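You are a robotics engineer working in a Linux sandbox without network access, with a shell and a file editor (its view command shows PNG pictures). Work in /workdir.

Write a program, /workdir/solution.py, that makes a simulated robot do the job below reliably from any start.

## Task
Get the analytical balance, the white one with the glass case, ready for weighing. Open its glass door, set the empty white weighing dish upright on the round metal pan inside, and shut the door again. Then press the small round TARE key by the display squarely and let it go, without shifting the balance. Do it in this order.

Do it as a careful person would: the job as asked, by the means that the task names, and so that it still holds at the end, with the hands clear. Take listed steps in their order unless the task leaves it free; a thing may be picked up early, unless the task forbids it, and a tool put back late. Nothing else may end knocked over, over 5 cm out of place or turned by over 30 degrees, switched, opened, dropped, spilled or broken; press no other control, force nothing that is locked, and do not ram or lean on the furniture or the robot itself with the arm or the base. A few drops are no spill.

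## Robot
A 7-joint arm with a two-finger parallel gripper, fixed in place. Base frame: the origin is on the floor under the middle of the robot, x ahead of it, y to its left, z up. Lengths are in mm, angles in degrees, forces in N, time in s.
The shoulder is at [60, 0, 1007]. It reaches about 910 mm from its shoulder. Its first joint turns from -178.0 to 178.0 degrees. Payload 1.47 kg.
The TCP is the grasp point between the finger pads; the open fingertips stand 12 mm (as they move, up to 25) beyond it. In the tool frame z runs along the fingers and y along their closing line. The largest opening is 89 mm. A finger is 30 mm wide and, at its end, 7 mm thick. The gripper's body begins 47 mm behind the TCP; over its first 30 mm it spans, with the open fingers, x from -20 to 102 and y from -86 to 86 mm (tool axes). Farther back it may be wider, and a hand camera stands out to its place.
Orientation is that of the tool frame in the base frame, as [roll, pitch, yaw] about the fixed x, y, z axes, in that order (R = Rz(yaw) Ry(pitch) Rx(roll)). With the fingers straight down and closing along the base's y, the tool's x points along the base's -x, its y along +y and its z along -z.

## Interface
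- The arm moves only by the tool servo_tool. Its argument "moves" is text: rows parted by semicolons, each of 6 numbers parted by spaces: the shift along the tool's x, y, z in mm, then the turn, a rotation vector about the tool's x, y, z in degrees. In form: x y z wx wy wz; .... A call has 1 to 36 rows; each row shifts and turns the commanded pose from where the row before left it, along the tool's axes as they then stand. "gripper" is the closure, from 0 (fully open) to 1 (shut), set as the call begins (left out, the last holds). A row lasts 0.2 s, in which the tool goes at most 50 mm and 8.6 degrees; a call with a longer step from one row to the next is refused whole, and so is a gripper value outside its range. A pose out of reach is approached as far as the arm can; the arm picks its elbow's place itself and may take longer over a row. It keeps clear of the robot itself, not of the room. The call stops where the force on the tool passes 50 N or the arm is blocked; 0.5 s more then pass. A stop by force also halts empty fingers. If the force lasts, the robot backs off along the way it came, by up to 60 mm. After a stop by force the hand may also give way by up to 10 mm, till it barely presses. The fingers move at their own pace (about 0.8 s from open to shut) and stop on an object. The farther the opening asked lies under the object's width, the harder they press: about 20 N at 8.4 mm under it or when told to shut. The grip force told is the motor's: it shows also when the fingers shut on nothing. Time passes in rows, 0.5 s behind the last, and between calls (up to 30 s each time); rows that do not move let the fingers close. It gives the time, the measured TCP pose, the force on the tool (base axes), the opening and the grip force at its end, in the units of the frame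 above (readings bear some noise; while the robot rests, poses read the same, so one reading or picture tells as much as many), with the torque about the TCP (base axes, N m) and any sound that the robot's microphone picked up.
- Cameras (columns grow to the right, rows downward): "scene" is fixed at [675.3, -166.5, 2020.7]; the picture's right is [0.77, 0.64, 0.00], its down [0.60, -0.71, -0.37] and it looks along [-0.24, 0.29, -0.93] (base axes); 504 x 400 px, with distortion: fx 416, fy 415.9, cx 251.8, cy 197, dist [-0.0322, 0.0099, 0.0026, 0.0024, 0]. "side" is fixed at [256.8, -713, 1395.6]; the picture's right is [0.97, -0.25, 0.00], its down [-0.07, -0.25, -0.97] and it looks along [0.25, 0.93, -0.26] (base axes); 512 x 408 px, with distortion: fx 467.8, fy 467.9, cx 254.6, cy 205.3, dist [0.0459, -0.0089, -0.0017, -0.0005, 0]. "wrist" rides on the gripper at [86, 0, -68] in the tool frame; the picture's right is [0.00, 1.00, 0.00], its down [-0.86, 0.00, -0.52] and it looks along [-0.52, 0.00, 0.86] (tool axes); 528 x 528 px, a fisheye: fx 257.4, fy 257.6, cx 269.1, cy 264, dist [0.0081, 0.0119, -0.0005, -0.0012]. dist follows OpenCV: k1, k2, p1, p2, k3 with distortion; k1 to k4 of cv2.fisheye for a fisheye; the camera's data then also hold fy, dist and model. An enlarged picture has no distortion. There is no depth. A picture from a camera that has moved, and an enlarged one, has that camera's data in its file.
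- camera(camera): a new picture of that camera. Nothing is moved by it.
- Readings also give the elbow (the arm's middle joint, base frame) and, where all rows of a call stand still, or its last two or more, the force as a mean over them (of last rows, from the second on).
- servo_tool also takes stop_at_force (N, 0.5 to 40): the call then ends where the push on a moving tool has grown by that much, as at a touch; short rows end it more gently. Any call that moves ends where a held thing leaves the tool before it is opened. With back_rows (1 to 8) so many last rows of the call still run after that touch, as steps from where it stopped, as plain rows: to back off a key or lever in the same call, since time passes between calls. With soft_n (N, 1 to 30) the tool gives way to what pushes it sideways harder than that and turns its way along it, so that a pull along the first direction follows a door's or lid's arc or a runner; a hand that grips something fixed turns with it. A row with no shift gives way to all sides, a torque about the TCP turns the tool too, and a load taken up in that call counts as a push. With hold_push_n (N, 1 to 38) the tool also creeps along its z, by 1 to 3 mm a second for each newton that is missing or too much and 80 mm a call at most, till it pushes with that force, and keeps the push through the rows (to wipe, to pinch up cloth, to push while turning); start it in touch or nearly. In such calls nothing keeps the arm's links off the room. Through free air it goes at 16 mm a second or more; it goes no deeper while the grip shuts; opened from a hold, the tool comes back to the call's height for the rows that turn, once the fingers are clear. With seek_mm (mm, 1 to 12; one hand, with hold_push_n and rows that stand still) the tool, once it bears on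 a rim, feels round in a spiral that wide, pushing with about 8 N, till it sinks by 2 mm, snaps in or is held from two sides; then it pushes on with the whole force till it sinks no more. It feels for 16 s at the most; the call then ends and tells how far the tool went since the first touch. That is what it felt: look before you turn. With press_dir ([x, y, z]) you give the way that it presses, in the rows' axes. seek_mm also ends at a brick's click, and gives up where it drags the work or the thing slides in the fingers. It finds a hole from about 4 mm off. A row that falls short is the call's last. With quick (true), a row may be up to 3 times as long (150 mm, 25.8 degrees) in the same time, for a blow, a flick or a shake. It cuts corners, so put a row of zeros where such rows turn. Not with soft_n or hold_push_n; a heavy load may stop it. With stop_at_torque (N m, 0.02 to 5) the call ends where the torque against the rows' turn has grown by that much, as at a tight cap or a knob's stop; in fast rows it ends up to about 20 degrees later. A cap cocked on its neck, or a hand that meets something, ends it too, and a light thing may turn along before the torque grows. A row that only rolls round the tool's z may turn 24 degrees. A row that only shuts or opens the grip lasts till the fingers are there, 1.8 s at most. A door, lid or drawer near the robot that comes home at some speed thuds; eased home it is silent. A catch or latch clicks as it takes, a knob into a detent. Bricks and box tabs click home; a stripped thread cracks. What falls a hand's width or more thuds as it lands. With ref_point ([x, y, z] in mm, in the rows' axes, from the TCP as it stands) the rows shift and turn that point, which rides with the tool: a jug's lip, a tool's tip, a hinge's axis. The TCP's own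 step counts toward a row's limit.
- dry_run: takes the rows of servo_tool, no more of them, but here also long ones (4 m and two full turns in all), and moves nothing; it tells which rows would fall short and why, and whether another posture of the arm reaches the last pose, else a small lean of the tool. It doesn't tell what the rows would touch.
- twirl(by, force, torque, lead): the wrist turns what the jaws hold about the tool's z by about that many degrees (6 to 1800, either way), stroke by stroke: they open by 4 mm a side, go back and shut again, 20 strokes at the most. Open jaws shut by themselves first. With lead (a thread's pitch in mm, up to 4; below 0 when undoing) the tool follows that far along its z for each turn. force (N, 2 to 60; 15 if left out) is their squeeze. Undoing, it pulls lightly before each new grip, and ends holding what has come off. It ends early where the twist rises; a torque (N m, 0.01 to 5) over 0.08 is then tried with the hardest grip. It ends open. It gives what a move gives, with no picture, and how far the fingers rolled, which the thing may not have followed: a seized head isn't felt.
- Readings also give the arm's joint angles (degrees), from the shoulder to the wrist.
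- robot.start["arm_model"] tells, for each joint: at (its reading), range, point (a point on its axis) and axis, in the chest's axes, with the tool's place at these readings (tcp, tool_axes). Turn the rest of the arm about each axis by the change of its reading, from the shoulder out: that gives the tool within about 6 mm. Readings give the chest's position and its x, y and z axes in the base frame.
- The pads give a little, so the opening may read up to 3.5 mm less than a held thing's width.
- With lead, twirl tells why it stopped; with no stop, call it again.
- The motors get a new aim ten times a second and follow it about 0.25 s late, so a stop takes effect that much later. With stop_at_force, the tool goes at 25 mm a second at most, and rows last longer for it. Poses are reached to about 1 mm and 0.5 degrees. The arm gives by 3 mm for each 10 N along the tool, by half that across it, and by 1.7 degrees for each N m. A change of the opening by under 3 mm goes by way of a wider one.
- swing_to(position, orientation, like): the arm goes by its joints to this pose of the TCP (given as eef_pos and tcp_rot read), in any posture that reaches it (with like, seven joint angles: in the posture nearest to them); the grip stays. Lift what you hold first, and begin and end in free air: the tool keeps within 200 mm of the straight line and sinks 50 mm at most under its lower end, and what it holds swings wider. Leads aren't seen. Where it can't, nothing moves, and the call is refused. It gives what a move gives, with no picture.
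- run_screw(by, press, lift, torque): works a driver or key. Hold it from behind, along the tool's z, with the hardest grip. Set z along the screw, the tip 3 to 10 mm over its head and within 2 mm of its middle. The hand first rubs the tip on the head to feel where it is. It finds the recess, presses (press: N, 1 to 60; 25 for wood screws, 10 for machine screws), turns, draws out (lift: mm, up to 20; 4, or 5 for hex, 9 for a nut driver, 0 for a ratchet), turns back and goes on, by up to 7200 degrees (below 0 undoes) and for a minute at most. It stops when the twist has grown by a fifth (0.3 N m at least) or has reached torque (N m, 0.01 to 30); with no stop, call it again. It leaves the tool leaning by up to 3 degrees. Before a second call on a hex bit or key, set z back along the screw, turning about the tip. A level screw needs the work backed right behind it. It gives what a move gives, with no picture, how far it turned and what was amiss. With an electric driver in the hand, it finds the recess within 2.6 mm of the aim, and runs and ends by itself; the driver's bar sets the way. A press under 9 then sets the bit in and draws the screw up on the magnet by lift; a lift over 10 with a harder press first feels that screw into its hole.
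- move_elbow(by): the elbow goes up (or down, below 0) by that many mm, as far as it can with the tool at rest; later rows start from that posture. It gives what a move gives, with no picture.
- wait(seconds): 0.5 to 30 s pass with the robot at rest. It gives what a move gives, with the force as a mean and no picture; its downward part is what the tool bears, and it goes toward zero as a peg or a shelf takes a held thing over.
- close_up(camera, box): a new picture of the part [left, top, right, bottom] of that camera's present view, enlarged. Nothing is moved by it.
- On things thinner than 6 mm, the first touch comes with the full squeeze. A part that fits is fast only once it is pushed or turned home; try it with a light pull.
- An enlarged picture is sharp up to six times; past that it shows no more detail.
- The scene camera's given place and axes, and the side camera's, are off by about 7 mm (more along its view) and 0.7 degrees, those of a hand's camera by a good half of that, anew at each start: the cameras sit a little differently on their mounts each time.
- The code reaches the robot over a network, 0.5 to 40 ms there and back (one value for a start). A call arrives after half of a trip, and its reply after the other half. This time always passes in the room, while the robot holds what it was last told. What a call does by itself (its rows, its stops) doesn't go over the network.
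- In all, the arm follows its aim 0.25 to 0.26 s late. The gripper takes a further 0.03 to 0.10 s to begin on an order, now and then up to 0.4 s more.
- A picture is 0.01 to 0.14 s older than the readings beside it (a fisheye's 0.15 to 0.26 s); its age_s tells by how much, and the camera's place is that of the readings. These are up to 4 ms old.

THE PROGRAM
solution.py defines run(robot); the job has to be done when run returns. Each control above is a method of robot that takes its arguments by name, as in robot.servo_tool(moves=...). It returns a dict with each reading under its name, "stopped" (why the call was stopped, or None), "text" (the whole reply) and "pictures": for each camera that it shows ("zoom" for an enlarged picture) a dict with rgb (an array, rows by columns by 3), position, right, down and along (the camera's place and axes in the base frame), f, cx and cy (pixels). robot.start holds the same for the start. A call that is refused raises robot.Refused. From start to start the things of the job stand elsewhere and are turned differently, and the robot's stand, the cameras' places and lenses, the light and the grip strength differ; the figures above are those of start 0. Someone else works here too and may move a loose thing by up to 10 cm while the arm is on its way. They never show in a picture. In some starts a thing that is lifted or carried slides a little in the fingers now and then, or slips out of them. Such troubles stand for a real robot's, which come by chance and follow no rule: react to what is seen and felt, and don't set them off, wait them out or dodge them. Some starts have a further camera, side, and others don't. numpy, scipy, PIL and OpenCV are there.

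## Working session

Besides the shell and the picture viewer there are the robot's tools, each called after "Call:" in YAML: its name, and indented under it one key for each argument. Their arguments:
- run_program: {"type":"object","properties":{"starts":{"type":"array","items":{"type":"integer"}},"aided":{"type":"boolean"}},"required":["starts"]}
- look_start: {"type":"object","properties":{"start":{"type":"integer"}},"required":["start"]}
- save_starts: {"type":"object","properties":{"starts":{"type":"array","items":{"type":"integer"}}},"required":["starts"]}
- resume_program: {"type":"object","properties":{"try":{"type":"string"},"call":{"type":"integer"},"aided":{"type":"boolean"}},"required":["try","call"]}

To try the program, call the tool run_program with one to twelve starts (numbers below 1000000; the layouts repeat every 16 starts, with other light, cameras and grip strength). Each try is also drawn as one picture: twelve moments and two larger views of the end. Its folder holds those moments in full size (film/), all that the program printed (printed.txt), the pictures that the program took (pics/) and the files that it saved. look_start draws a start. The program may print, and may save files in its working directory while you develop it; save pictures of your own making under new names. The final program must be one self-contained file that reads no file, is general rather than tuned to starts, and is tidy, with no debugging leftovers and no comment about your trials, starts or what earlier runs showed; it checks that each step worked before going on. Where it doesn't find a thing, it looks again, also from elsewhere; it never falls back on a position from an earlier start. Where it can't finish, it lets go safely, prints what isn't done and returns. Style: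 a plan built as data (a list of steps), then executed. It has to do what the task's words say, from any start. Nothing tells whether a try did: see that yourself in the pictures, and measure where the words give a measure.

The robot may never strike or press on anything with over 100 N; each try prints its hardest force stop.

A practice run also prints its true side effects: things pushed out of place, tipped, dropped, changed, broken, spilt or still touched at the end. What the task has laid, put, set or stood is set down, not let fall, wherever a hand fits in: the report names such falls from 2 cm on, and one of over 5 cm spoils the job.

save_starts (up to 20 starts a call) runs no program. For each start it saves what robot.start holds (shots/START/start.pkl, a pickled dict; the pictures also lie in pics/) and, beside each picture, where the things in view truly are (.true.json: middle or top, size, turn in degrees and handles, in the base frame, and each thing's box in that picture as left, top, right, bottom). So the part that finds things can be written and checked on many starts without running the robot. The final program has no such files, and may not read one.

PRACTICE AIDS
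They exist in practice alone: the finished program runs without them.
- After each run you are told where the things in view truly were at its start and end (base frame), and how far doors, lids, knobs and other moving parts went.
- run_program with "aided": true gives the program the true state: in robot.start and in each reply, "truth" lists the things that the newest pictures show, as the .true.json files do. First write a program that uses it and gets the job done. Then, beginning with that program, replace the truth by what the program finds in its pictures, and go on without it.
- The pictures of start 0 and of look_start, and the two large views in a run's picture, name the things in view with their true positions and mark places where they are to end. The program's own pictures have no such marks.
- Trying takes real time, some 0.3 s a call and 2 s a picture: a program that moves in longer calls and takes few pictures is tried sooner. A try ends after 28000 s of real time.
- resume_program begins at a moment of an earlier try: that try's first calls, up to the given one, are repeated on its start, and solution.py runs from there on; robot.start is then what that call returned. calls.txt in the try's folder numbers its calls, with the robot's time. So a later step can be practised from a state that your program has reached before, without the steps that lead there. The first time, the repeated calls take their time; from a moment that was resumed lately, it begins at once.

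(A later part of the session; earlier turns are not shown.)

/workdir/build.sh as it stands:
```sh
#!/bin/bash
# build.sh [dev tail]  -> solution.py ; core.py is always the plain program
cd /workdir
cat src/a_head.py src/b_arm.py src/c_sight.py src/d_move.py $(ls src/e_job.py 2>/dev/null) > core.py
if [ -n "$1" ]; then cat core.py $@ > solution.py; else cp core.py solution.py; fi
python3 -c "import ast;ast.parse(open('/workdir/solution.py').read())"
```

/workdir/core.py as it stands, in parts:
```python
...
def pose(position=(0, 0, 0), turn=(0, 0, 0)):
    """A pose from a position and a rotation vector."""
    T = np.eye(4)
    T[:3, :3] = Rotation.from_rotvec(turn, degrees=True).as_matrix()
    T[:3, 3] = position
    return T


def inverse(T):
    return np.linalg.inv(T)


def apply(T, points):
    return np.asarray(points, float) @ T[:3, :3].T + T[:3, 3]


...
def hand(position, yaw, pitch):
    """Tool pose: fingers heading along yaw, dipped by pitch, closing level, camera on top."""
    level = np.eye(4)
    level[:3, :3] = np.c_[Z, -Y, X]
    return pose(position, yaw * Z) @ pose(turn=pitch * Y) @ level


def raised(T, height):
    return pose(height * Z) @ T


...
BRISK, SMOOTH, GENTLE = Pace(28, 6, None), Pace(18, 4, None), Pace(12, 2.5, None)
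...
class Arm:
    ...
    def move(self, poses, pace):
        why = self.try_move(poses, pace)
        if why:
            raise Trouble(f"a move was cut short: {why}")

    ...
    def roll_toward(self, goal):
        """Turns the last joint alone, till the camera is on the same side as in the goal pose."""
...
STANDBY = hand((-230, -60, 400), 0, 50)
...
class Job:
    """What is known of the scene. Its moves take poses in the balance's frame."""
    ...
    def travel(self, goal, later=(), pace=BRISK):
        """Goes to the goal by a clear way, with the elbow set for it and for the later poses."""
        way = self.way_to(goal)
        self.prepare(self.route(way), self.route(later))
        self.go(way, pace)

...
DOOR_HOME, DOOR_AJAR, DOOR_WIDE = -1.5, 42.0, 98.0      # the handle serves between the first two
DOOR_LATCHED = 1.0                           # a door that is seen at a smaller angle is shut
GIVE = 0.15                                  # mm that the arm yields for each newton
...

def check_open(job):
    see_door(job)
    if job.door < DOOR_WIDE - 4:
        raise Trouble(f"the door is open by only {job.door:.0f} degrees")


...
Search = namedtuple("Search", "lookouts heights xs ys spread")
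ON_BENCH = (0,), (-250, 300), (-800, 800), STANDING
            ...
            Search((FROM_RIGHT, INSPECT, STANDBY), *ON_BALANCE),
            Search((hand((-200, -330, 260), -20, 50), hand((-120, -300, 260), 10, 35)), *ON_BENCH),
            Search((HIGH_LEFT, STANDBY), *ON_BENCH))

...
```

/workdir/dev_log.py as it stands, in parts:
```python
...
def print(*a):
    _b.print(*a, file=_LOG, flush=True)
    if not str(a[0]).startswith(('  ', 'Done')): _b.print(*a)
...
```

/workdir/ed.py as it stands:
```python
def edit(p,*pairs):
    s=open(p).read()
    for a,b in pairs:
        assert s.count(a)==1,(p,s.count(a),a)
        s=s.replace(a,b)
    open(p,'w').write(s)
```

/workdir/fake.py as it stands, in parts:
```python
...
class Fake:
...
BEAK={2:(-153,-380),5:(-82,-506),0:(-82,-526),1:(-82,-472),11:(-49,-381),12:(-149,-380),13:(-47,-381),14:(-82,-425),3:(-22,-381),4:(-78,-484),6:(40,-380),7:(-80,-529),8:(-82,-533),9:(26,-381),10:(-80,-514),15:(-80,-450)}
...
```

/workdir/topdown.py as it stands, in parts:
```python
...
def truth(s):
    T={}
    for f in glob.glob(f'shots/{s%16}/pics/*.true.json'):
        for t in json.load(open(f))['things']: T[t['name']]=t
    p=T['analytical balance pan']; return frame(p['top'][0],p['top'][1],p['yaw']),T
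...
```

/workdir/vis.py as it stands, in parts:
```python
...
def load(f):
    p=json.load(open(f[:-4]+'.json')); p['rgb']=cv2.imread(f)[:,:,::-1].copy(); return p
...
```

```bash
cd /workdir; cat src/c_sight.py src/d_move.py
```

```text
# ---------------------------------------------------------------- pictures

LIKELY, SURE, CERTAIN = 0.5, 0.65, 0.75      # shares of an outline that the picture bears out
GLARE = 249                                  # no edge can show where a picture is brighter


class View:
    """A picture, with the place and the lens of its camera."""

    GRIPPER_ROWS = 295, 408       # in the wrist picture: where the fingers and the body begin

    def __init__(self, picture, mount=np.eye(4)):
        axes = np.array([picture[name] for name in ("right", "down", "along")], float).T
        self.stated = pose(picture["position"], Rotation.from_matrix(axes).as_rotvec(degrees=True))
        self.mount = mount
        self.focal = np.array([picture["f"], picture.get("fy", picture["f"])])
        self.centre = np.array([picture["cx"], picture["cy"]])
        self.dist = picture.get("dist", np.zeros(5))
        self.fisheye = picture.get("model") == "fisheye"
        rgb = np.asarray(picture["rgb"], np.float32)
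        self.rgb, self.white = cv2.GaussianBlur(rgb, (0, 0), 0.6), np.percentile(rgb, 97)
        if self.fisheye:
            rows, columns = np.indices(rgb.shape[:2])
            hidden = (rows > self.GRIPPER_ROWS[0]) & (self.rgb.max(2) < 0.35 * self.white)
            hidden |= rows > self.GRIPPER_ROWS[1]
            hidden |= np.hypot(columns - picture["cx"], rows - picture["cy"]) > 1.1 * picture["f"]
            self.rgb[cv2.dilate(hidden.astype(np.uint8), np.ones((3, 3))) > 0] = np.nan

    @property
    def place(self):
        return self.stated @ self.mount

    def project(self, points):
        """Pixels of points in the base frame; those far out of sight land outside the picture."""
        local = apply(inverse(self.place), points)
        across = np.linalg.norm(local[..., :2], axis=-1, keepdims=True) + 1e-9
        way, angle = local[..., :2] / across, np.arctan2(across, local[..., 2:])
        if self.fisheye:
            angle = np.minimum(angle, 1.5)
            flat = way * angle * np.polyval([*self.dist[::-1], 1], angle ** 2)
        else:
            k1, k2, p1, p2, k3 = self.dist
            radius = np.tan(np.minimum(angle, 0.9))
            flat = way * radius
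            skew = 2 * (flat @ [p2, p1])[..., None]
            flat = flat * (np.polyval([k3, k2, k1, 1], radius ** 2) + skew) + radius ** 2 * [p2, p1]
        return flat * self.focal + self.centre

    def colours(self, pixels):
        """Colours at a 2-D array of pixels; NaN where nothing of the room is seen."""
        return cv2.remap(self.rgb, pixels.astype(np.float32), None, cv2.INTER_LINEAR,
                         borderMode=cv2.BORDER_CONSTANT, borderValue=(np.nan,) * 3)

    def flatten(self, frame, xs, ys):
        """The picture as it falls on a grid in the frame's xy plane, and the grid's points."""
        grid = apply(frame, np.stack(np.broadcast_arrays(xs[:, None], ys, 0.0), -1))
        return self.colours(self.project(grid)), grid

    def edges(self, outline, reach):
        """Seeks the outline's edges within reach pixels.

        Gives their normals and pixels, which were found, and how well each could have been seen.
        """
        pixels = self.project(outline.points)
        along = self.project(outline.points + 0.1 * outline.ways) - pixels
        along /= np.linalg.norm(along, axis=1, keepdims=True) + 1e-12
        normals = np.c_[along[:, 1], -along[:, 0]]
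        offsets = np.arange(-reach - 1, reach + 1.1, 0.25)
        lines = pixels[:, None] + offsets[:, None] * normals[:, None]
        grey = np.mean([self.colours(lines + k * along[:, None]) for k in (-1.5, 0, 1.5)], (0, 3))
        slope = gaussian_filter1d(grey, 1.5, axis=1, order=1, truncate=3) * 4
        sign = outline.contrast[:, None]
        slope = np.where(sign == 0, abs(slope), sign * slope)
        before, here, after = slope[:, :-2], slope[:, 1:-1], slope[:, 2:]
        peaks = (here > before) & (here >= after) & (here > 2)
        merit = np.where(peaks, here, 0) * np.exp(-0.8 * (offsets[1:-1] / reach) ** 2)
        best = np.arange(len(pixels)), merit.argmax(1)
        found = peaks[best]
        darkest = grey[:, abs(offsets) <= 1.25].min(1)
        seen = np.select([found, darkest < GLARE, darkest >= GLARE], [1, 1, 0.4], 0)
        bend = np.where(found, before[best] - 2 * here[best] + after[best], -1)
        shift = np.where(found, offsets[1:-1][best[1]] + (before[best] - after[best]) / bend / 8, 0)
        return normals, pixels + shift[:, None] * normals, found, seen


# Points on edges, the way each edge runs, and whether its left side is the brighter (1), the
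# darker (-1) or either (0).
Outline = namedtuple("Outline", "points ways contrast")


def straight(a, b, count, contrast):
    a, b = np.array(a, float), np.array(b, float)
    points = a + np.linspace(0.08, 0.92, count)[:, None] * (b - a)
    way = (b - a) / np.linalg.norm(b - a)
    return Outline(points, np.tile(way, (count, 1)), np.full(count, contrast))


def ring(centre, radius, count, contrast, middle=0.0, span=360.0):
    angles = np.radians(middle + span * ((np.arange(count) + 0.5) / count - 0.5))[:, None]
    out, on = np.cos(angles) * X + np.sin(angles) * Y, np.cos(angles) * Y - np.sin(angles) * X
    return Outline(centre + radius * out, on, np.full(count, contrast))


def oblong(span, contrast):
    """The near, right, far and left sides of a field on the panel."""
    near, far, half = span
    corners = [(near, half, 0), (near, -half, 0), (far, -half, 0), (far, half, 0)]
    return [straight(corners[k], corners[(k + 1) % 4], (14, 8)[k % 2], contrast) for k in range(4)]


def joined(frame, outlines):
    points, ways, contrast = (np.concatenate(part) for part in zip(*outlines))
    return Outline(apply(frame, points), ways @ frame[:3, :3].T, contrast)


def fit_edges(views, shape, guess, spread, reaches):
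    """Adjusts numbers till the outline shape(numbers, view) lies on the edges in the views.

    Gives the numbers and, for each view, the share of the outline in sight that is borne out.
    """
    guess = numbers = np.array(guess, float)

    def misfits(numbers):
        outlines = (shape(numbers, view) for view in views)
        return [((view.project(outline.points) - pixels) * normals).sum(1)[found]
                for view, outline, (normals, pixels, found, _) in zip(views, outlines, marks)]

    for reach in reaches:
        marks = [view.edges(shape(numbers, view), reach) for view in views]
        scale = max(reach / 6, 0.4)

        def cost(numbers):
            off = np.concatenate(misfits(numbers)) / scale
            return np.r_[np.sign(off) * np.sqrt(np.log1p(off ** 2)), (numbers - guess) / spread]

        numbers = least_squares(cost, numbers, xtol=1e-4, ftol=1e-4).x
    return numbers, np.array([np.sum(abs(off) < 1) / max(seen.sum(), len(seen) / 2)
                              for off, (*_, seen) in zip(misfits(numbers), marks)])


def best_of(fits):
    """Of pairs of a result and its support, the one with the most support."""
    return max(fits, key=lambda fit: np.mean(fit[1]))


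def summits(score, count, apart):
    """The indices of the highest places in a map, no two of them close together."""
    score, places = np.nan_to_num(score, nan=-np.inf), []
    rows, columns = np.indices(score.shape)
    for _ in range(count):
        place = np.unravel_index(score.argmax(), score.shape)
        places.append(place)
        score = np.where(np.hypot(rows - place[0], columns - place[1]) < apart, -np.inf, score)
    return places


# ---------------------------------------------------------------- seeing the balance

def balance_outline(balance, view):
    """The edges of the balance that show sharply from where the view's camera is."""
    eye = apply(inverse(balance), view.stated[:3, 3])
    x, y, _ = apply(inverse(PANEL), eye)
    near, _, half = PANEL_SPAN
    sharp = x > near, y > -half, True, y < half
    sides = [side for side, shows in zip(oblong(PANEL_SPAN, 1), sharp) if shows]
    panel = joined(PANEL, sides + oblong(DISPLAY_SPAN, -1) + [ring(KEY, KEY_RADIUS, 16, -1)])
    pan = ring(PAN_TOP * Z, PAN_RADIUS, 20, -1, np.degrees(np.arctan2(-eye[1], -eye[0])), 160)
    return joined(balance, [panel, pan])


def fit_balance(views, balance, spread, reaches, mount_spread=None):
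    """Refines the balance's frame; with mount_spread also how the views' camera is mounted."""
    mount = views[0].mount
    outlines = {view: balance_outline(balance, view) for view in views}

    def moved(numbers):
        return balance @ pose(numbers[:3], numbers[3] * Z)

    def shape(numbers, view):
        if mount_spread is not None:
            view.mount = mount @ pose(numbers[4:7], numbers[7:])
        return joined(moved(numbers) @ inverse(balance), [outlines[view]])

    spread = np.r_[spread, () if mount_spread is None else mount_spread]
    numbers, support = fit_edges(views, shape, np.zeros(len(spread)), spread, reaches)
    return moved(numbers), support


def greenness(rgb):
    return (rgb @ [-0.5, 1, -0.5]) / (rgb.mean(2) + 60)


def inkiness(rgb):
    """Thin dark strokes on a white ground, which is all that glare leaves of the display."""
    grey = np.nan_to_num(rgb.mean(2))
    ground = cv2.morphologyEx(grey, cv2.MORPH_CLOSE, np.ones((5, 5)))
    return np.minimum(ground - grey, 80) * (ground > 220)


def display_guesses(cue, cell, count):
    """The indices and headings of the display-sized patches that stand out most in a map."""
    near, far, half = DISPLAY_SPAN
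    u, v = (np.indices((45, 45)) - 22) * cell
    cue, yaws, scores = np.nan_to_num(cue).astype(np.float32), np.arange(0, 180, 6), []
    for c, s in zip(np.cos(np.radians(yaws)), np.sin(np.radians(yaws))):
        beyond = np.maximum(abs(c * u + s * v) - (far - near) / 2, abs(c * v - s * u) - half)
        inside, around = beyond < 0, (beyond >= 0) & (beyond < 20)
        scores.append(cv2.filter2D(cue, -1, inside / inside.sum() - around / around.sum()))
    return [(place, yaws[np.argmax([score[place] for score in scores])] + flip)
            for place in summits(np.max(scores, 0), count, 60 / cell) for flip in (0, 180)]


def spot_balance(view, bench):
    """Finds the balance anywhere in a view by its display: its frame and the support."""
    middle, cell, fits = apply(PANEL, np.mean(DISPLAY_SPAN[:2]) * X), 4.0, []
    rgb, grid = view.flatten(pose((bench + middle[2]) * Z), np.arange(-500, 1200, cell),
                             np.arange(-1100, 1100, cell))
    for cue, count, reaches in ((greenness, 3, (6, 4, 2)), (inkiness, 6, (10, 6, 4, 2))):
        for place, yaw in display_guesses(cue(rgb), cell, count):
            guess = pose(grid[place], yaw * Z) @ pose(-middle)
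            balance, (support,) = fit_balance([view], guess, (20, 20, 20, 10), reaches)
            fits.append((balance, support))
        if best_of(fits)[1] >= SURE:
            break
    return best_of(fits)


def handle_outline(balance, angle, view):
    """The two flanks of the door handle's bar."""
    middle = apply(balance @ door_turn(angle), HANDLE)
    left = np.cross(Z, middle - view.place[:3, 3])
    left *= HANDLE_RADIUS / np.linalg.norm(left)
    flanks = [straight(side * (left + 24 * Z), side * (left - 24 * Z), 10, 1) for side in (-1, 1)]
    return joined(pose(middle), flanks)


def spot_door(views, balance, low=-1.0, high=101.0):
    """The door's opening angle, told by where its handle is, and the support in each view."""
    def shape(numbers, view):
        return handle_outline(balance, numbers[0], view)

    angles = np.arange(low, high, 0.5)
    borne = [np.mean([view.edges(shape([angle], view), 1)[2] for view in views])
             for angle in angles]
    fits = [fit_edges(views, shape, [angles[k]], 3, (2, 1.5))
            for k, _ in summits(np.c_[borne], 3, 5)]
    (angle,), support = best_of(fits)
    return angle, support


def display_look(view, balance):
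    """The figures on the display, as a map of how much darker they are than its ground."""
    near, far, half = DISPLAY_SPAN
    xs, ys = np.arange(near + 3, far - 3), np.arange(3 - half, half - 3)
    rgb, _ = view.flatten(balance @ PANEL, xs, ys)
    grey = cv2.GaussianBlur(rgb.mean(2), (0, 0), 1)
    ink, ground = np.nanpercentile(grey, (3, 80))
    return (ground - grey) / (ground - ink)


# ---------------------------------------------------------------- seeing the dish and the beaker

# How far a round thing may be off the guess: mm in x, y and z, degrees of tilt about x and y.
STANDING, ASKEW = (3, 3, 0.5, 0.5, 0.5), (5, 5, 5, 15, 15)


def roundness(view, frame, radius, xs, ys):
    """For each point of a grid in the frame's plane: how well a circle's edge shows around it."""
    cell = xs[1] - xs[0]
    size = int(radius / cell) + 3
    margin = cell * np.arange(1, size + 1)
    wide = [np.r_[axis[0] - margin[::-1], axis, axis[-1] + margin] for axis in (xs, ys)]
    rgb, _ = view.flatten(frame, *wide)
    du, dv = np.nan_to_num(np.gradient(rgb.mean(2), cell))
    slant = (du + 1j * dv) ** 2 / (du ** 2 + dv ** 2 + 1.5 ** 2)
    u, v = (np.indices((2 * size + 1,) * 2) - size) * cell
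    band = np.exp(-((np.hypot(u, v) - radius) / cell) ** 2)
    kernel = band / band.sum() * np.exp(2j * np.arctan2(v, u))
    score = cv2.filter2D(slant.real, -1, kernel.real) + cv2.filter2D(slant.imag, -1, kernel.imag)
    return score[size:-size, size:-size]


def fit_round(views, rings, frame, spread=STANDING, reaches=(4, 2)):
    """Refines a round thing's frame, in the middle of its foot, and gives the support too."""
    outlines = [ring(height * Z, radius, 48, 0) for height, radius in rings]
    top = rings[0][0] * Z

    def moved(numbers):
        return frame @ pose(top + numbers[:3], (*numbers[3:], 0)) @ pose(-top)

    numbers, support = fit_edges(views, lambda numbers, view: joined(moved(numbers), outlines),
                                 np.zeros(5), spread, reaches)
    return moved(numbers), support.mean()


def spot_round(views, rings, ground, xs, ys, spread=STANDING, count=4):
    """Seeks a round thing that stands on the ground's plane between the limits xs and ys.

    Gives the frames and supports of the likeliest places.
    """
    xs, ys = np.arange(*xs, 2.0), np.arange(*ys, 2.0)
    score = sum(roundness(view, ground @ pose(height * Z), radius, xs, ys)
                for view in views for height, radius in rings)
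    return [fit_round(views, rings, ground @ pose((xs[i], ys[j], 0)), spread)
            for i, j in summits(score, count, 10)]


def is_pale(views, dish):
    """Whether the inside of what seems a dish is light enough to be the white one."""
    span, rim = np.arange(-24, 25, 3.0), dish @ pose(DISH_HEIGHT * Z)
    insides = np.array([view.flatten(rim, span, span)[0].mean(2) / view.white for view in views])
    return np.sum(insides > 0.63) > 4 * np.sum(insides <= 0.63)


# ---------------------------------------------------------------- moving the arm

Pace = namedtuple("Pace", "mm degrees touch")       # a row's length; the push (N) that stops it
BRISK, SMOOTH, GENTLE = Pace(28, 6, None), Pace(18, 4, None), Pace(12, 2.5, None)
WARY, FEELING = Pace(5, 2, 4.0), Pace(0.5, 0.5, 1.5)
WIDE = 89.0
ROOMY = 40.0                                        # ease beyond this is not worth a detour


class Arm:
    """Moves the tool, and keeps the last readings and the pose that it is aiming at."""

    def __init__(self, robot):
        self.robot, self.chain = robot, Chain(robot.start)
        self.note(robot.start)
        self.aim = self.pose

    def note(self, reply):
        self.pose = pose(reply["eef_pos"])
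        self.pose[:3, :3] = Rotation.from_euler("xyz", reply["tcp_rot"], degrees=True).as_matrix()
        self.joints = np.array(reply["joint angles"], float)
        self.force = np.array(reply.get("mean force", reply["force"]), float)
        self.opening, self.stopped, self.told = reply["opening"], reply["stopped"], reply["text"]

    def settle(self):
        """Lets the arm come to rest; the next move starts from where it then is."""
        self.note(self.robot.wait(seconds=0.5))
        self.aim = self.pose

    def run_rows(self, steps, **options):
        """Sends one row for each pose. Tells why the arm stopped short, or None."""
        for first in range(0, len(steps), 36):
            rows = []
            for T in steps[first:first + 36]:
                D, self.aim = inverse(self.aim) @ T, T
                rows.append(" ".join(f"{value:.4f}" for value in (*D[:3, 3], *turn_of(D))))
            self.note(self.robot.servo_tool(moves="; ".join(rows), **options))
            why = self.hindrance()
            if why:
                self.settle()
                return why
        return None

    def hindrance(self):
        if "leant" in self.told:
            return "the arm leant on something"
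        behind = np.linalg.norm(self.pose[:3, 3] - self.aim[:3, 3])
        return self.stopped or (f"the tool fell short by {behind:.0f} mm" if behind > 12 else None)

    def try_move(self, poses, pace):
        options = {"stop_at_force": pace.touch} if pace.touch else {}
        return self.run_rows(densify([self.aim, *poses], pace.mm, pace.degrees), **options)

    def move(self, poses, pace):
        why = self.try_move(poses, pace)
        if why:
            raise Trouble(f"a move was cut short: {why}")

    def grip(self, opening):
        closure = float(np.clip(1 - opening / WIDE, 0, 1))
        self.note(self.robot.servo_tool(moves="0 0 0 0 0 0", gripper=closure))

    def swing(self, T, posture):
        angles = Rotation.from_matrix(T[:3, :3]).as_euler("xyz", degrees=True)
        self.note(self.robot.swing_to(position=T[:3, 3].tolist(), orientation=angles.tolist(),
                                      like=posture.tolist()))
        self.aim = T
        why = self.hindrance()
        if why:
            self.settle()
            raise Trouble(f"a swing was cut short: {why}")

    def turn_base(self, angle):
        """Turns the first joint alone, to this reading."""
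        shoulder = self.chain.points[0]
        turn = pose(shoulder, (angle - self.joints[0]) * Z) @ pose(-shoulder)
        self.swing(turn @ self.aim, np.r_[angle, self.joints[1:]])

    def roll_toward(self, goal):
        """Turns the last joint alone, till the camera is on the same side as in the goal pose."""
        x, y, _ = self.aim[:3, :3].T @ goal[:3, 0]
        sense = np.sign(self.chain.axes[6] @ self.chain.tool[:3, 2])
        angle = (self.joints[6] + sense * np.degrees(np.arctan2(y, x)) + 180) % 360 - 180
        angle = np.clip(angle, *(self.chain.limits[6] + [20, -20]))
        for step in np.linspace(self.joints[6], angle, 4)[1:]:
            roll = pose(turn=sense * (step - self.joints[6]) * Z)
            self.swing(self.aim @ roll, np.r_[self.joints[:6], step])

    def best_swivel(self, obstacles, route, later=()):
        """The elbow's swing that leaves most room along a route, and then along a later one.

        Gives the ease along the first route and the postures that the swing goes through.
        """
        q = self.joints
        arcs = [np.r_[[q], self.chain.swivel(q, sense, 16)] for sense in (-1, 1)]
        Q = np.concatenate(arcs)
        at_rest = self.chain.ease(Q, self.aim, obstacles).reshape(2, -1)
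        at_rest[at_rest >= at_rest[0, 0]] = np.inf
        ease, Q = self.chain.ease_along(Q, self.aim, route)
        ease = np.minimum(ease.reshape(2, -1), np.minimum.accumulate(at_rest, 1))
        ahead = np.minimum(ease, self.chain.ease_along(Q, route[-1][0], later)[0].reshape(2, -1))
        merit = np.minimum(ease, ROOMY) + np.clip(ahead, -20, ROOMY) - 0.8 * np.arange(len(arcs[0]))
        side, k = np.unravel_index(merit.argmax(), merit.shape)
        return ease[side, k], arcs[side][1:k + 1]

    def make_room(self, obstacles, route, later=()):
        """Swings the elbow, with the tool at rest, to where it best keeps clear along a route."""
        with suppress(self.robot.Refused):
            for posture in self.best_swivel(obstacles, route, later)[1]:
                self.swing(self.aim, posture)
        (ease,), _ = self.chain.ease_along(self.joints[None], self.aim, route)
        if ease < min(0, self.chain.ease(self.joints[None], self.aim, obstacles)[0] - 1):
            raise Trouble("no posture of the arm keeps clear on the way")
```

```bash
cd /workdir; cat fake.py; cat dev_log.py; cat my/gain.py my/dev_gain.py
```

```text
"""kinematic stand-in for the robot, with vision stubbed by the truth: checks the planner only"""
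import core, pickle, sys, time
from core import *
from topdown import truth
np.set_printoptions(precision=0,suppress=True,linewidth=200)
class Fake:
    class Refused(Exception): pass
    def __init__(s,st):
        s.start=st; s.ch=Chain(st); s.q=np.array(st['joint angles']); s.op=89; s.T=s.ch.forward(s.q[None])[0][0]; s.job=None; s.worst={}; s.tag=''; s.calls=0; s.hs=0; s.swings=0
    def rep(s):
        T=s.ch.forward(s.q[None])[0][0]; s.calls+=1
        return {'eef_pos':T[:3,3],'tcp_rot':Rotation.from_matrix(T[:3,:3]).as_euler('xyz',degrees=True),'joint angles':s.q,'force':[0,0,0],'opening':s.op,'stopped':None,'text':''}
    def log(s):
        j=s.job
        if j is None or j.balance is None: return
        L=inverse(j.balance)@s.T; ang=None
        if 'door' in s.tag and s.op<24:
            ang=min(np.arange(0,100,1.),key=lambda a:np.linalg.norm(apply(door_turn(a),[-122,-75,292] if s.op==8 else [-88,-34,359])-L[:3,3])) if len(j.way_out) else None
        O=j.obstacles(ang)
        e=s.ch.ease(s.q[None],s.T,O)[0]
        O=[o for o in O[1:] if not(('door' in s.tag) and (o.low==DOOR_BOXES[1][0] or (o.low==DOOR_BOXES[0][0] and s.op<51)))]
        if 'tare' in s.tag: O=[o for o in O if o.low!=PANEL_BOX[0]]
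        h=hand_gap([s.T],hand_spheres(s.op),O)
        w=s.worst.setdefault(s.tag,[999,999]); w[0]=min(w[0],e); w[1]=min(w[1],h)
    def wait(s,seconds): return s.rep()
    def camera(s,camera): return {'pictures':{camera:None}}
    def swing_to(s,position,orientation,like):
        s.swings+=1; s.hs+=s.job.held is not None; T=pose(position); T[:3,:3]=Rotation.from_euler('xyz',orientation,degrees=True).as_matrix(); s.T=T
        s.q=s.ch.reach(np.array([like]),T,5)[0]; s.log(); return s.rep()
    def servo_tool(s,moves,gripper=None,**kw):
        if gripper is not None:
            s.op=89*(1-gripper)
            if gripper==1 and 'door' in s.tag: s.op=8
            if abs(s.op-DISH_OPENING)<.1: s.op=78
        for r in moves.split(';'):
            v=np.array(r.split(),float); assert np.linalg.norm(v[:3])<=50 and np.linalg.norm(v[3:])<=8.6
            s.T=s.T@pose(v[:3],v[3:]); s.q=s.ch.reach(s.q[None],s.T,3)[0]; s.log()
        return s.rep()
BEAK={2:(-153,-380),5:(-82,-506),0:(-82,-526),1:(-82,-472),11:(-49,-381),12:(-149,-380),13:(-47,-381),14:(-82,-425),3:(-22,-381),4:(-78,-484),6:(40,-380),7:(-80,-529),8:(-82,-533),9:(26,-381),10:(-80,-514),15:(-80,-450)}
def one(s,local=None,shift=(0,0),only=None):
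    st=pickle.load(open(f'shots/{s}/start.pkl','rb')); B,T=truth(s); B=raised(B,900)
    dish=B@pose((*(apply(inverse(B),T['weighing dish']['centre'])[:2]+shift),0)) if local is None else B@local
    beak=[B@pose((*BEAK[s],0))]
    r=Fake(st); job=r.job=Job(r)
    class V:
        mount=np.eye(4)
        def __init__(s,*a): pass
    core.View=V; core.spot_balance=lambda v,b:(B,1); core.fit_balance=lambda v,*a,**k:(B,np.ones(len(v))); core.display_look=lambda *a:np.array([1. if r.tag=='check_loaded' else 0])
    core.spot_door=lambda v,*a:(job.door,np.ones(len(v))); core.is_pale=lambda *a:True
    def spot(views,rings,ground,*a,**k):
        if rings is BEAKER_RINGS: return [(b,1) for b in beak]
        if r.tag=='check_loaded': return [(raised(B,74),1)]
        return [(dish,1 if (ground[2,3]>920)==(dish[2,3]>920) else 0)]
    core.spot_round=spot; core.fit_round=lambda views,rings,d,*a:(d,1)
    grips=[]
    def bg(*a):
        g=_bg(*a); grips.append('yaw %.0f p%.0f'%(np.degrees(np.arctan2(g[1,2],g[0,2])),np.degrees(np.arcsin(-g[2,2])))); return g
    core.best_grip=bg
    def pl(job): r.tag='place'; _pl(job)
    core.place_dish=pl
    t=time.time(); out=''
    for step in PLAN[:only]:
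        for f in step.actions:
            r.tag=f.__name__
            try: f(job)
            except Trouble as e: return '%2d TROUBLE %s %s %s'%(s,r.tag,e,grips)
    return '%2d '%s+' '.join('%s %d/%d'%(k.replace('_door','').replace('_dish','').replace('check_','c').replace('_balance',''),*v) for k,v in r.worst.items() if only is None or k in('load_dish','place'))+' %s calls %d swings %d held-swings %d'%(grips[0],r.calls,r.swings,r.hs)
_bg=core.best_grip; _pl=core.place_dish
if __name__=='__main__':
    from multiprocessing import Pool
    print('\n'.join(Pool(2).map(one,range(int(sys.argv[1]),int(sys.argv[2])))))


# ======== development logging (not part of the program)
import builtins as _b
_LOG = open('log.txt', 'w')
def print(*a):
    _b.print(*a, file=_LOG, flush=True)
    if not str(a[0]).startswith(('  ', 'Done')): _b.print(*a)
import time as _time
np.set_printoptions(precision=1, suppress=True, linewidth=200)
_S = {'truth': {}, 'n': 0}
class _Spy:
    def __init__(s, robot):
        s.r = robot; s.start = robot.start; s.Refused = robot.Refused; s.keep(robot.start)
    def keep(s, reply):
        for t in reply.get('truth', []): _S['truth'][t['name']] = t
    def __getattr__(s, name):
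        def call(**kw):
            _S['n'] += 1
            try: reply = getattr(s.r, name)(**kw)
            except s.Refused as e:
                print('   #%d REFUSED' % _S['n'], name, e, kw if name != 'servo_tool' else ''); raise
            s.keep(reply)
            if 'eef_pos' in reply:
                known = ('t:', 'eef_pos', 'tcp_rot', 'force', 'moment', 'opening', 'gripper_force', 'joint angles', 'elbow', 'chest', 'mean force', 'joints allow')
                extra = [l for l in reply['text'].split('\n') if l and not l.startswith(known)]
                job = _S.get('job'); F = np.array(reply.get('mean force', reply['force']))
                if extra or reply['stopped'] or np.linalg.norm(F) > 6 or _S.get('verbose'):
                    B = job.balance if job and job.balance is not None else np.eye(4)
                    print('   #%d %s t%.0f at' % (_S['n'], name, reply['t']), apply(inverse(B), reply['eef_pos']), 'F', B[:3, :3].T @ F, 'open', reply['opening'], [e.replace(': the force on the tool changed by as much as was asked; the commanded pose now lies on the row\'s line, as far along as the tool got', ' (force)') for e in extra] or reply['stopped'] or '')
            return reply
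        return call
def _wrap(name, show):
    f = globals()[name]
    def g(*a, **k):
        out = f(*a, **k); show(out, *a); return out
    globals()[name] = g
def _true_balance():
    p = _S['truth'].get('analytical balance pan')
    return None if p is None else pose((p['top'][0], p['top'][1], 900), p['yaw'] * Z)
def _show_balance(out, views, *a):
    B = _true_balance()
    if len(a) > 3 or (a[1][2] < 1 and (out[1][0] < 0.8 or abs(out[0] - a[0]).max() > 1)):
        D = inverse(B if B is not None else a[0]) @ out[0]
        print('   #%d balance' % _S['n'], 'err' if B is not None else 'moved', np.round(D[:3, 3], 2), '%.2f' % turn_of(D)[2], np.round(out[1], 2).tolist(), views[0].mount[:3, 3] if len(a) > 3 else '')
def _desc(T, s, rings):
    name = 'weighing dish' if rings is DISH_RINGS else ([k for k in _S['truth'] if 'beaker' in k] + [''])[0]
    t = _S['truth'].get(name); B = _S['job'].balance
    err = '' if t is None else ' err %.1f' % np.linalg.norm((apply(T, rings[0][0] / 2 * Z) - t['centre'])) + (' T%s' % t['tilt'] if t.get('tilt') else '')
    return '%s t%.0f s%.2f%s' % (apply(inverse(B), T[:3, 3]), np.degrees(np.arccos(min(1, T[2, 2]))), s, err)
def _show_round(out, views, rings, *a):
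    if not _S.get('inspot'): print('   #%d fit' % _S['n'], _desc(*out, rings))
_sr = spot_round
def spot_round(views, rings, *a, **k):
    _S['inspot'] = 1; out = sorted(_sr(views, rings, *a, **k), key=lambda f: -f[1]); _S['inspot'] = 0
    print('   #%d %s' % (_S['n'], 'dish' if rings is DISH_RINGS else 'beaker'), _desc(*out[0], rings), 'next', ['%.2f' % s for _, s in out[1:2]]); return out
_wrap('fit_balance', _show_balance); _wrap('fit_round', _show_round)
_wrap('spot_door', lambda out, *a: print('   #%d door %.1f support %s true' % (_S['n'], out[0], out[1].round(2).tolist()), _S['truth'].get('analytical balance door', {}).get('now')))
_wrap('best_grip', lambda out, *a: print('   grip yaw %.0f pitch %.0f' % (np.degrees(np.arctan2(out[1, 2], out[0, 2])), np.degrees(np.arcsin(-out[2, 2])))))
_mr = Arm.make_room
def _make_room(self, *a):
    n = _S['n']; _mr(self, *a); e = self.chain.ease_along(self.joints[None], self.aim, a[1])[0][0]
    if e < 25: print('   #%d ease %.0f after %d swings' % (_S['n'], e, _S['n'] - n), self.joints.round())
Arm.make_room = _make_room
_ji = Job.__init__
def _init(self, robot): _ji(self, robot); _S['job'] = self
Job.__init__ = _init
_run = run
def run(robot):
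    t = _time.time(); _run(_Spy(robot)); print('real %.0f s' % (_time.time() - t))


_run0 = run
def run(robot):
    global GAIN
    GAIN = min([([253.9, 40.4, 2017.9], 1.05), ([808.2, -100.9, 2282.4], 1.2), ([697.4, -120.6, 2030.9], 1.25), ([378.4, 13.0, 2012.8], 0.75), ([513.4, 487.9, 1985.3], 0.7), ([430.4, 4.6, 2023.3], 1.15)], key=lambda t: np.linalg.norm(np.subtract(t[0], robot.start['pictures']['scene']['position'])))[1]
    _b.print('gain', GAIN); _run0(robot)

_vi = View.__init__
def _view_init(self, picture, *a):
    _vi(self, dict(picture, rgb=np.clip(np.asarray(picture['rgb'], float) * GAIN, 0, 255).round()), *a)
View.__init__ = _view_init
```

```bash
cd /workdir; export OMP_NUM_THREADS=1
cat > t_reach.py <<'E'
import core, pickle, sys
from fake import *
CAND={'A':[hand((-360,-200,300),-15,50), hand((-340,-380,300),-10,50)],
      'B':[hand((-330,-170,330),-25,55), hand((-320,-330,330),-15,55)],
      'C':[hand((-200,-330,260),-20,50), hand((-120,-300,260),10,35)],
      'D':[hand((-300,-120,230),-50,45), hand((-150,-200,330),-70,55)]}
def go(s):
    st=pickle.load(open(f'shots/{s}/start.pkl','rb')); B,T=truth(s); B=raised(B,900)
    out=[]
    for k,L in CAND.items():
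        r=Fake(st); job=r.job=Job(r); job.balance=B; job.door=98; job.beakers=[B@pose((*BEAK[s],0))]
        try:
            job.arm.move([raised(job.arm.aim, max(0.0, 900 + 420 - job.arm.aim[2, 3]))], BRISK)
            job.arm.roll_toward(B@STANDBY); job.travel(STANDBY); r.tag='x'
            for T in L: job.travel(T)
            job.travel(STANDBY)
            out.append('%s %d/%d'%(k,*r.worst['x']))
        except Trouble as e: out.append('%s %s'%(k,e))
    d=apply(inverse(B),T0(s))
    return '%2d '%s+'  '.join(out)+'  dish %s'%d[:2]
def T0(s): return truth(s)[1]['weighing dish']['centre']
if __name__=='__main__':
    from multiprocessing import Pool
    print('\n'.join(Pool(2).map(go,range(16))))
E
./build.sh; time python3 t_reach.py
```

```text
 0 A 93/124  B 111/124  C 104/78  D 49/19  dish [-200. -473.]
 1 A 92/124  B 132/124  C 91/78  D 47/19  dish [-124. -344.]
 2 A 74/124  B 69/124  C 62/78  D 46/19  dish [-155. -267.]
 3 A 50/124  B 92/124  C 63/78  D 62/19  dish [ -15. -167.]
 4 A 46/124  B 46/124  C 47/78  D 42/19  dish [ -89. -247.]
 5 A 48/124  B 41/124  C 56/78  D 41/19  dish [-170. -370.]
 6 A 66/124  B 103/124  C 95/78  D 40/19  dish [ -86. -240.]
 7 A 106/124  B 126/124  C 146/78  D 41/19  dish [ -27. -314.]
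 8 A 44/124  B 61/124  C 45/78  D 53/19  dish [-172. -176.]
 9 A 40/124  B 48/124  C 47/78  D 41/19  dish [-120. -275.]
10 A 49/124  B 57/124  C 54/78  D 46/19  dish [ -52. -278.]
11 A 78/124  B 73/124  C 65/78  D 42/19  dish [-167. -238.]
12 A 107/124  B 109/124  C 31/78  D 67/19  dish [ -90. -192.]
13 A 91/124  B 98/124  C 88/78  D 52/19  dish [-183. -263.]
14 A 46/124  B 53/124  C 41/78  D 48/19  dish [-199. -233.]
15 A 132/124  B 139/124  C 140/78  D 68/19  dish [-103. -210.]
real	1m3.485s
user	2m3.184s
sys	0m0.308s
```

```bash
cd /workdir; python3 - <<'E'
from ed import edit
edit('src/e_job.py',
("""            Search((hand((-200, -330, 260), -20, 50), hand((-120, -300, 260), 10, 35)), *ON_BENCH),
""","""            Search((hand((-360, -200, 300), -15, 50), hand((-340, -380, 300), -10, 50)), *ON_BENCH),
            Search((hand((-200, -330, 260), -20, 50), hand((-120, -300, 260), 10, 35)), *ON_BENCH),
"""))
E
./build.sh dev_log.py my/gain.py my/dev_gain.py; awk 'length>100' core.py
```

```text
(no output)
```

Call:
run_program:
  starts: [3230,1120]
  aided: true

```text
start 3230: the program ran to its end; ended at 319 s after 197 calls; force stops 0; side effects: none; picture: runs/030_start3230/film.png
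truly, at the start (base frame, mm): analytical balance door middle [555.0, 269.0, 1118.0], turned to 0.0 degrees (shut 0.0, open 100.0); weighing dish middle [639.0, 28.0, 912.0], turned 50.0 degrees; analytical balance pan top [615.0, 332.0, 974.0], turned 45.0 degrees; analytical balance tare key middle [523.0, 170.0, 956.0], slid to -0.0 (shut 0.0, open 2.0)
truly, at the end (base frame, mm): analytical balance door middle [555.0, 269.0, 1118.0], turned to 0.0 degrees (shut 0.0, open 100.0); weighing dish middle [617.0, 334.0, 986.0], turned 59.0 degrees; analytical balance pan top [615.0, 332.0, 974.0], turned 45.0 degrees; analytical balance tare key middle [523.0, 170.0, 956.0], slid to -0.0 (shut 0.0, open 2.0); analytical balance middle [592.0, 309.0, 1092.0], turned 45.0 degrees; analytical balance weighing pan middle [615.0, 332.0, 970.0], slid to 0.0 (shut 0.0, open 1.0)
truly, parts that move: analytical balance door turns from 0 (shut) to 100 (open) degrees: 0 at the start, 0 to 96.3 on the way, 0 at the end; analytical balance tare key slides from 0 (shut) to 2 (open) mm: -0 at the start, -0 to -0 on the way, -0 at the end; analytical balance weighing pan slides from 0 (shut) to 1 (open) mm: -0 at the start, -0 to -0 on the way, 0 at the end; archive drawer slides from 0 (shut) to 380 (open) mm: 0 at the start, 0 to 0 on the way, 0 at the end; storage drawer slides from 0 (shut) to 380 (open) mm: 0 at the start, 0 to 0 on the way, 0 at the end
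gain 1.2
real 736 s

start 1120: the program ran to its end; ended at 373 s after 222 calls; force stops 0; side effects: none; picture: runs/030_start1120/film.png
truly, at the start (base frame, mm): analytical balance door middle [449.0, 375.0, 1118.0], turned to 0.0 degrees (shut 0.0, open 100.0); weighing dish middle [702.0, -37.0, 912.0], turned -32.0 degrees; analytical balance pan top [509.0, 438.0, 974.0], turned 45.0 degrees; analytical balance tare key middle [417.0, 276.0, 956.0], slid to -0.0 (shut 0.0, open 2.0)
truly, at the end (base frame, mm): analytical balance door middle [449.0, 375.0, 1118.0], turned to 0.0 degrees (shut 0.0, open 100.0); weighing dish middle [509.0, 440.0, 986.0], turned -21.0 degrees; analytical balance pan top [509.0, 438.0, 974.0], turned 45.0 degrees; analytical balance tare key middle [417.0, 276.0, 956.0], slid to -0.0 (shut 0.0, open 2.0); analytical balance middle [486.0, 415.0, 1092.0], turned 45.0 degrees; analytical balance weighing pan middle [509.0, 438.0, 970.0], slid to 0.0 (shut 0.0, open 1.0)
truly, parts that move: analytical balance door turns from 0 (shut) to 100 (open) degrees: 0 at the start, 0 to 97.2 on the way, 0 at the end; analytical balance tare key slides from 0 (shut) to 2 (open) mm: -0 at the start, -0 to -0 on the way, -0 at the end; analytical balance weighing pan slides from 0 (shut) to 1 (open) mm: -0 at the start, -0 to -0 on the way, 0 at the end; archive drawer slides from 0 (shut) to 380 (open) mm: 0 at the start, 0 to 0 on the way, 0 at the end; storage drawer slides from 0 (shut) to 380 (open) mm: 0 at the start, 0 to 0 on the way, 0 at the end
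gain 1.25
Could not set the dish on the pan: a move was cut short: stopped in row 26: the held thing left the tool; the commanded pose is now the measured one.
real 871 s
```

```bash
cd /workdir; cat runs/030_start3230/log.txt; echo; cat runs/030_start1120/log.txt
```

```text
Done: find the balance.
Done: measure where the balance stands.
   #30 balance err [ 2.2 -0.8  1.8] 0.37 [0.69] 
   #33 door 0.4 support [0.2, 0.67] true 0.0
   #46 servo_tool t73 at [-226.9   -8.5  291.8] F [-0.5  0.8 -0.3] open 8.0 ['stopped in row 27 (force)']
   #68 balance err [ 1.8 -0.9  1.7] 0.34 [0.88] 
   #71 door 95.6 support [0.55, 0.91] true 96.3
Done: open the glass door.
   #79 beaker [ -80.4 -428.4   -0.1] t1 s0.70 err 3.9 next ['0.56']
   #79 dish [ -93.6 -798.2    0.1] t1 s0.70 err 577.1 next ['0.40']
   #89 dish [-6.6 -3.4 62.3] t14 s0.60 err 302.8 next ['0.54']
   #89 dish [-6.  -2.9 61.9] t15 s0.52 err 303.1 next ['0.52']
   #89 dish [-6.1 -2.8 61.8] t16 s0.53 err 302.9 next ['0.50']
   #89 dish [ 5.3  1.5 80.8] t48 s0.56 err 312.2 next ['0.49']
   #89 dish [ 4.4  2.2 81. ] t44 s0.52 err 312.7 next ['0.47']
   #89 dish [-8.4 -4.1 63.9] t6 s0.46 err 303.5 next ['0.35']
   #89 dish [-13.7  -6.   91.8] t19 s0.55 err 303.7 next ['0.55']
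   #95 dish [-200.6 -232.3    0.8] t1 s0.91 err 3.3 next ['0.69']
   grip yaw -10 pitch 50
   #113 fit [-201.7 -230.6    1.7] t2 s0.94 err 4.2
   #116 fit [-201.6 -230.6    0.6] t2 s0.88 err 3.3
   #119 fit [-201.3 -230.6   -0.8] t2 s0.77 err 2.2
   #124 fit [-142.4 -176.    89.1] t6 s0.79 err 1.6 T1
   #129 fit [ 0.5 -0.8 98.7] t3 s0.96 err 2.3 T4
   #138 dish [ 0.6  0.4 74.6] t1 s0.98 err 3.1 next ['0.48']
Done: set the dish on the pan.
   #141 balance err [ 2.3 -2.   1.8] 0.35 [0.46] 
   #144 door 95.4 support [0.88, 0.93] true 96.3
   #161 ease 24 after 1 swings [-94.  43. 136.  98. -26.  72.  -7.]
   #173 servo_tool t279 at [-117.9  -74.4  291.8] F [-1.   2.8  2.4] open 7.9 ['heard: click']
   #179 balance err [ 1.1 -1.9  1.9] -0.55 [0.34] 
   #182 door 0.7 support [0.0, 1.0] true 0.0
Done: shut the glass door.
   #185 balance err [ 1.  -1.6  1.9] -0.01 [0.58] 
   #191 servo_tool t311 at [-193.4  -51.3   92.1] F [-0.4  0.1  0.1] open 0.0 ['a touch in row 10; it went on from row 11', 'heard: click']
Done: press TARE.
Done: take the hand clear.
real 736 s

Done: find the balance.
Done: measure where the balance stands.
   #31 balance err [ 0.7  0.  -0.7] 0.43 [0.62] 
   #34 door 0.1 support [0.29, 0.91] true 0.0
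   #68 balance err [ 1.4 -1.6 -0.8] -0.02 [0.71] 
   #71 door 96.5 support [0.75, 0.93] true 97.2
Done: open the glass door.
   #78 beaker [ -80.2 -527.5   -0.1] t0 s0.79 err 3.8 next ['0.57']
   #78 dish [ -80.  -618.7   -0. ] t0 s0.60 err 189.5 next ['0.48']
   #87 dish [-7.8 -4.9 63.5] t16 s0.55 err 507.4 next ['0.50']
   #87 dish [-7.7 -4.7 63.2] t17 s0.55 err 507.4 next ['0.50']
   #87 dish [-7.6 -4.8 63.3] t17 s0.55 err 507.4 next ['0.48']
   #87 dish [ 4.8  1.4 79.6] t44 s0.52 err 515.9 next ['0.51']
   #87 dish [ 2.7  0.6 86.2] t48 s0.51 err 514.7 next ['0.50']
   #87 dish [-14.7  -3.8  71.3] t8 s0.48 err 506.9 next ['0.45']
   #87 dish [-13.5  -3.7  69.9] t6 s0.52 err 507.3 next ['0.39']
   #93 dish [-199.8 -472.7    0.8] t1 s0.82 err 1.0 next ['0.61']
   grip yaw -10 pitch 50
   #98 fit [-201.5 -473.1    1.7] t1 s0.93 err 2.8
   #101 fit [-200.8 -473.1    1.2] t1 s0.85 err 2.1
   #104 fit [-200.5 -473.1    0.4] t1 s0.89 err 1.8
   #107 servo_tool t173 at [-142.  -175.4  117.1] F [ 0.1 -0.4  0.9] open 70.0 ['stopped in row 26: the held thing left the tool; the commanded pose is now the measured one']
Could not set the dish on the pan: a move was cut short: stopped in row 26: the held thing left the tool; the commanded pose is now the measured one.
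   #120 beaker [ -80.3 -527.1    0. ] t0 s0.78 err 3.3 next ['0.53']
   #120 dish [-125.5 -162.1    1. ] t1 s0.93 err 1.0 next ['0.55']
   grip yaw 80 pitch 50
   #124 fit [-124.8 -162.9    1.6] t1 s0.90 err 2.0
   #127 fit [-128.2 -162.9    1.5] t1 s0.29 err 80.4
   #127 dish [-140.  -242.5    0.6] t1 s0.71 err 0.2 next ['0.36']
   grip yaw -10 pitch 50
   #136 fit [-141.7 -243.     2.1] t1 s0.97 err 2.4
   #139 fit [-141.2 -243.     0.9] t1 s0.85 err 1.5
   #142 fit [-141.1 -243.1   -0. ] t1 s0.93 err 1.6
   #147 fit [-142.1 -177.4   89. ] t4 s0.75 err 2.3 T1
   #151 fit [ 0.4  0.3 99.6] t0 s0.92 err 2.3 T2
   #160 dish [-0.3  0.6 74.4] t1 s1.00 err 2.5 next ['0.64']
Done: set the dish on the pan.
   #163 balance err [ 1.5 -0.5 -0.5] 0.14 [0.48] 
   #166 door 96.5 support [0.91, 0.88] true 97.2
   #190 servo_tool t319 at [-208.2  -29.2  291.9] F [4.  4.5 0.1] open 8.1 
   #194 servo_tool t331 at [-118.3  -74.3  291.6] F [-0.1  1.1  1. ] open 8.1 ['heard: click', 'stopped in row 27 (force)']
   #201 balance err [ 1.1 -1.3 -0.6] 0.10 [0.58] 
   #204 door 0.3 support [0.0, 0.59] true 0.0
   #207 door 0.0 support [0.0, 0.82, 0.95] true 0.0
Done: shut the glass door.
   #210 balance err [ 0.3 -1.4 -0.5] -0.17 [0.67] 
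   #216 servo_tool t365 at [-193.2  -50.    95.6] F [0.3 0.6 0.7] open 0.0 ['a touch in row 9; it went on from row 11', 'heard: click']
Done: press TARE.
Done: take the hand clear.
real 871 s
```

View /workdir/runs/030_start3230/film.png

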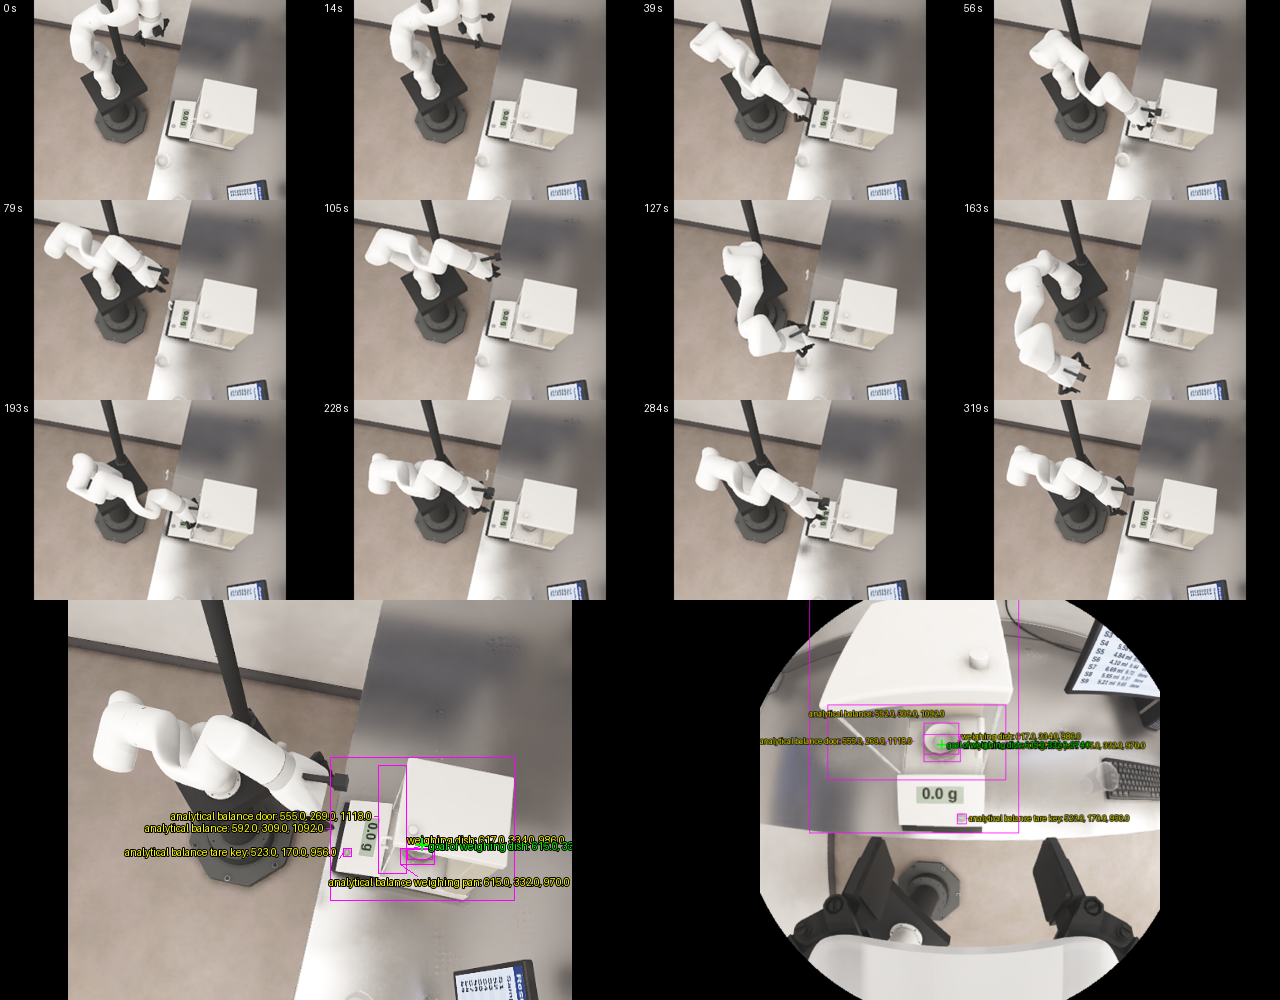

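```bash
cd /workdir; python3 - <<'E'
from ed import edit
edit('src/e_job.py',("DOOR_LATCHED = 1.0 ","DOOR_LATCHED = 1.5 "))
E
./build.sh; awk 'length>100' solution.py; cmp core.py solution.py && echo plain
python3 - <<'E'
import ast,re
src=open('/workdir/solution.py').read(); t=ast.parse(src)
names=[]
for n in ast.walk(t):
    if isinstance(n,(ast.FunctionDef,ast.ClassDef)): names.append(n.name)
for n in t.body:
    if isinstance(n,ast.Assign):
        for x in ast.walk(n.targets[0]):
            if isinstance(x,ast.Name): names.append(x.id)
    if isinstance(n,(ast.Import,ast.ImportFrom)): names+= [a.asname or a.name for a in n.names]
print('unused:',[n for n in set(names) if len(re.findall(r'\b'+n+r'\b',src))<2])
print('truth' in src, 'open(' in src.replace('check_open(',''))
E
python3 -m pyflakes solution.py 2>/dev/null; cp solution.py my/solution_v4.py; python3 -c "
s=[5008,5121,5234,5347,5460,5573,5686,5799,5912,6025,6138,6251];print([x%16 for x in s])"
```

```text
plain
unused: ['run']
False False
[0, 1, 2, 3, 4, 5, 6, 7, 8, 9, 10, 11]
```

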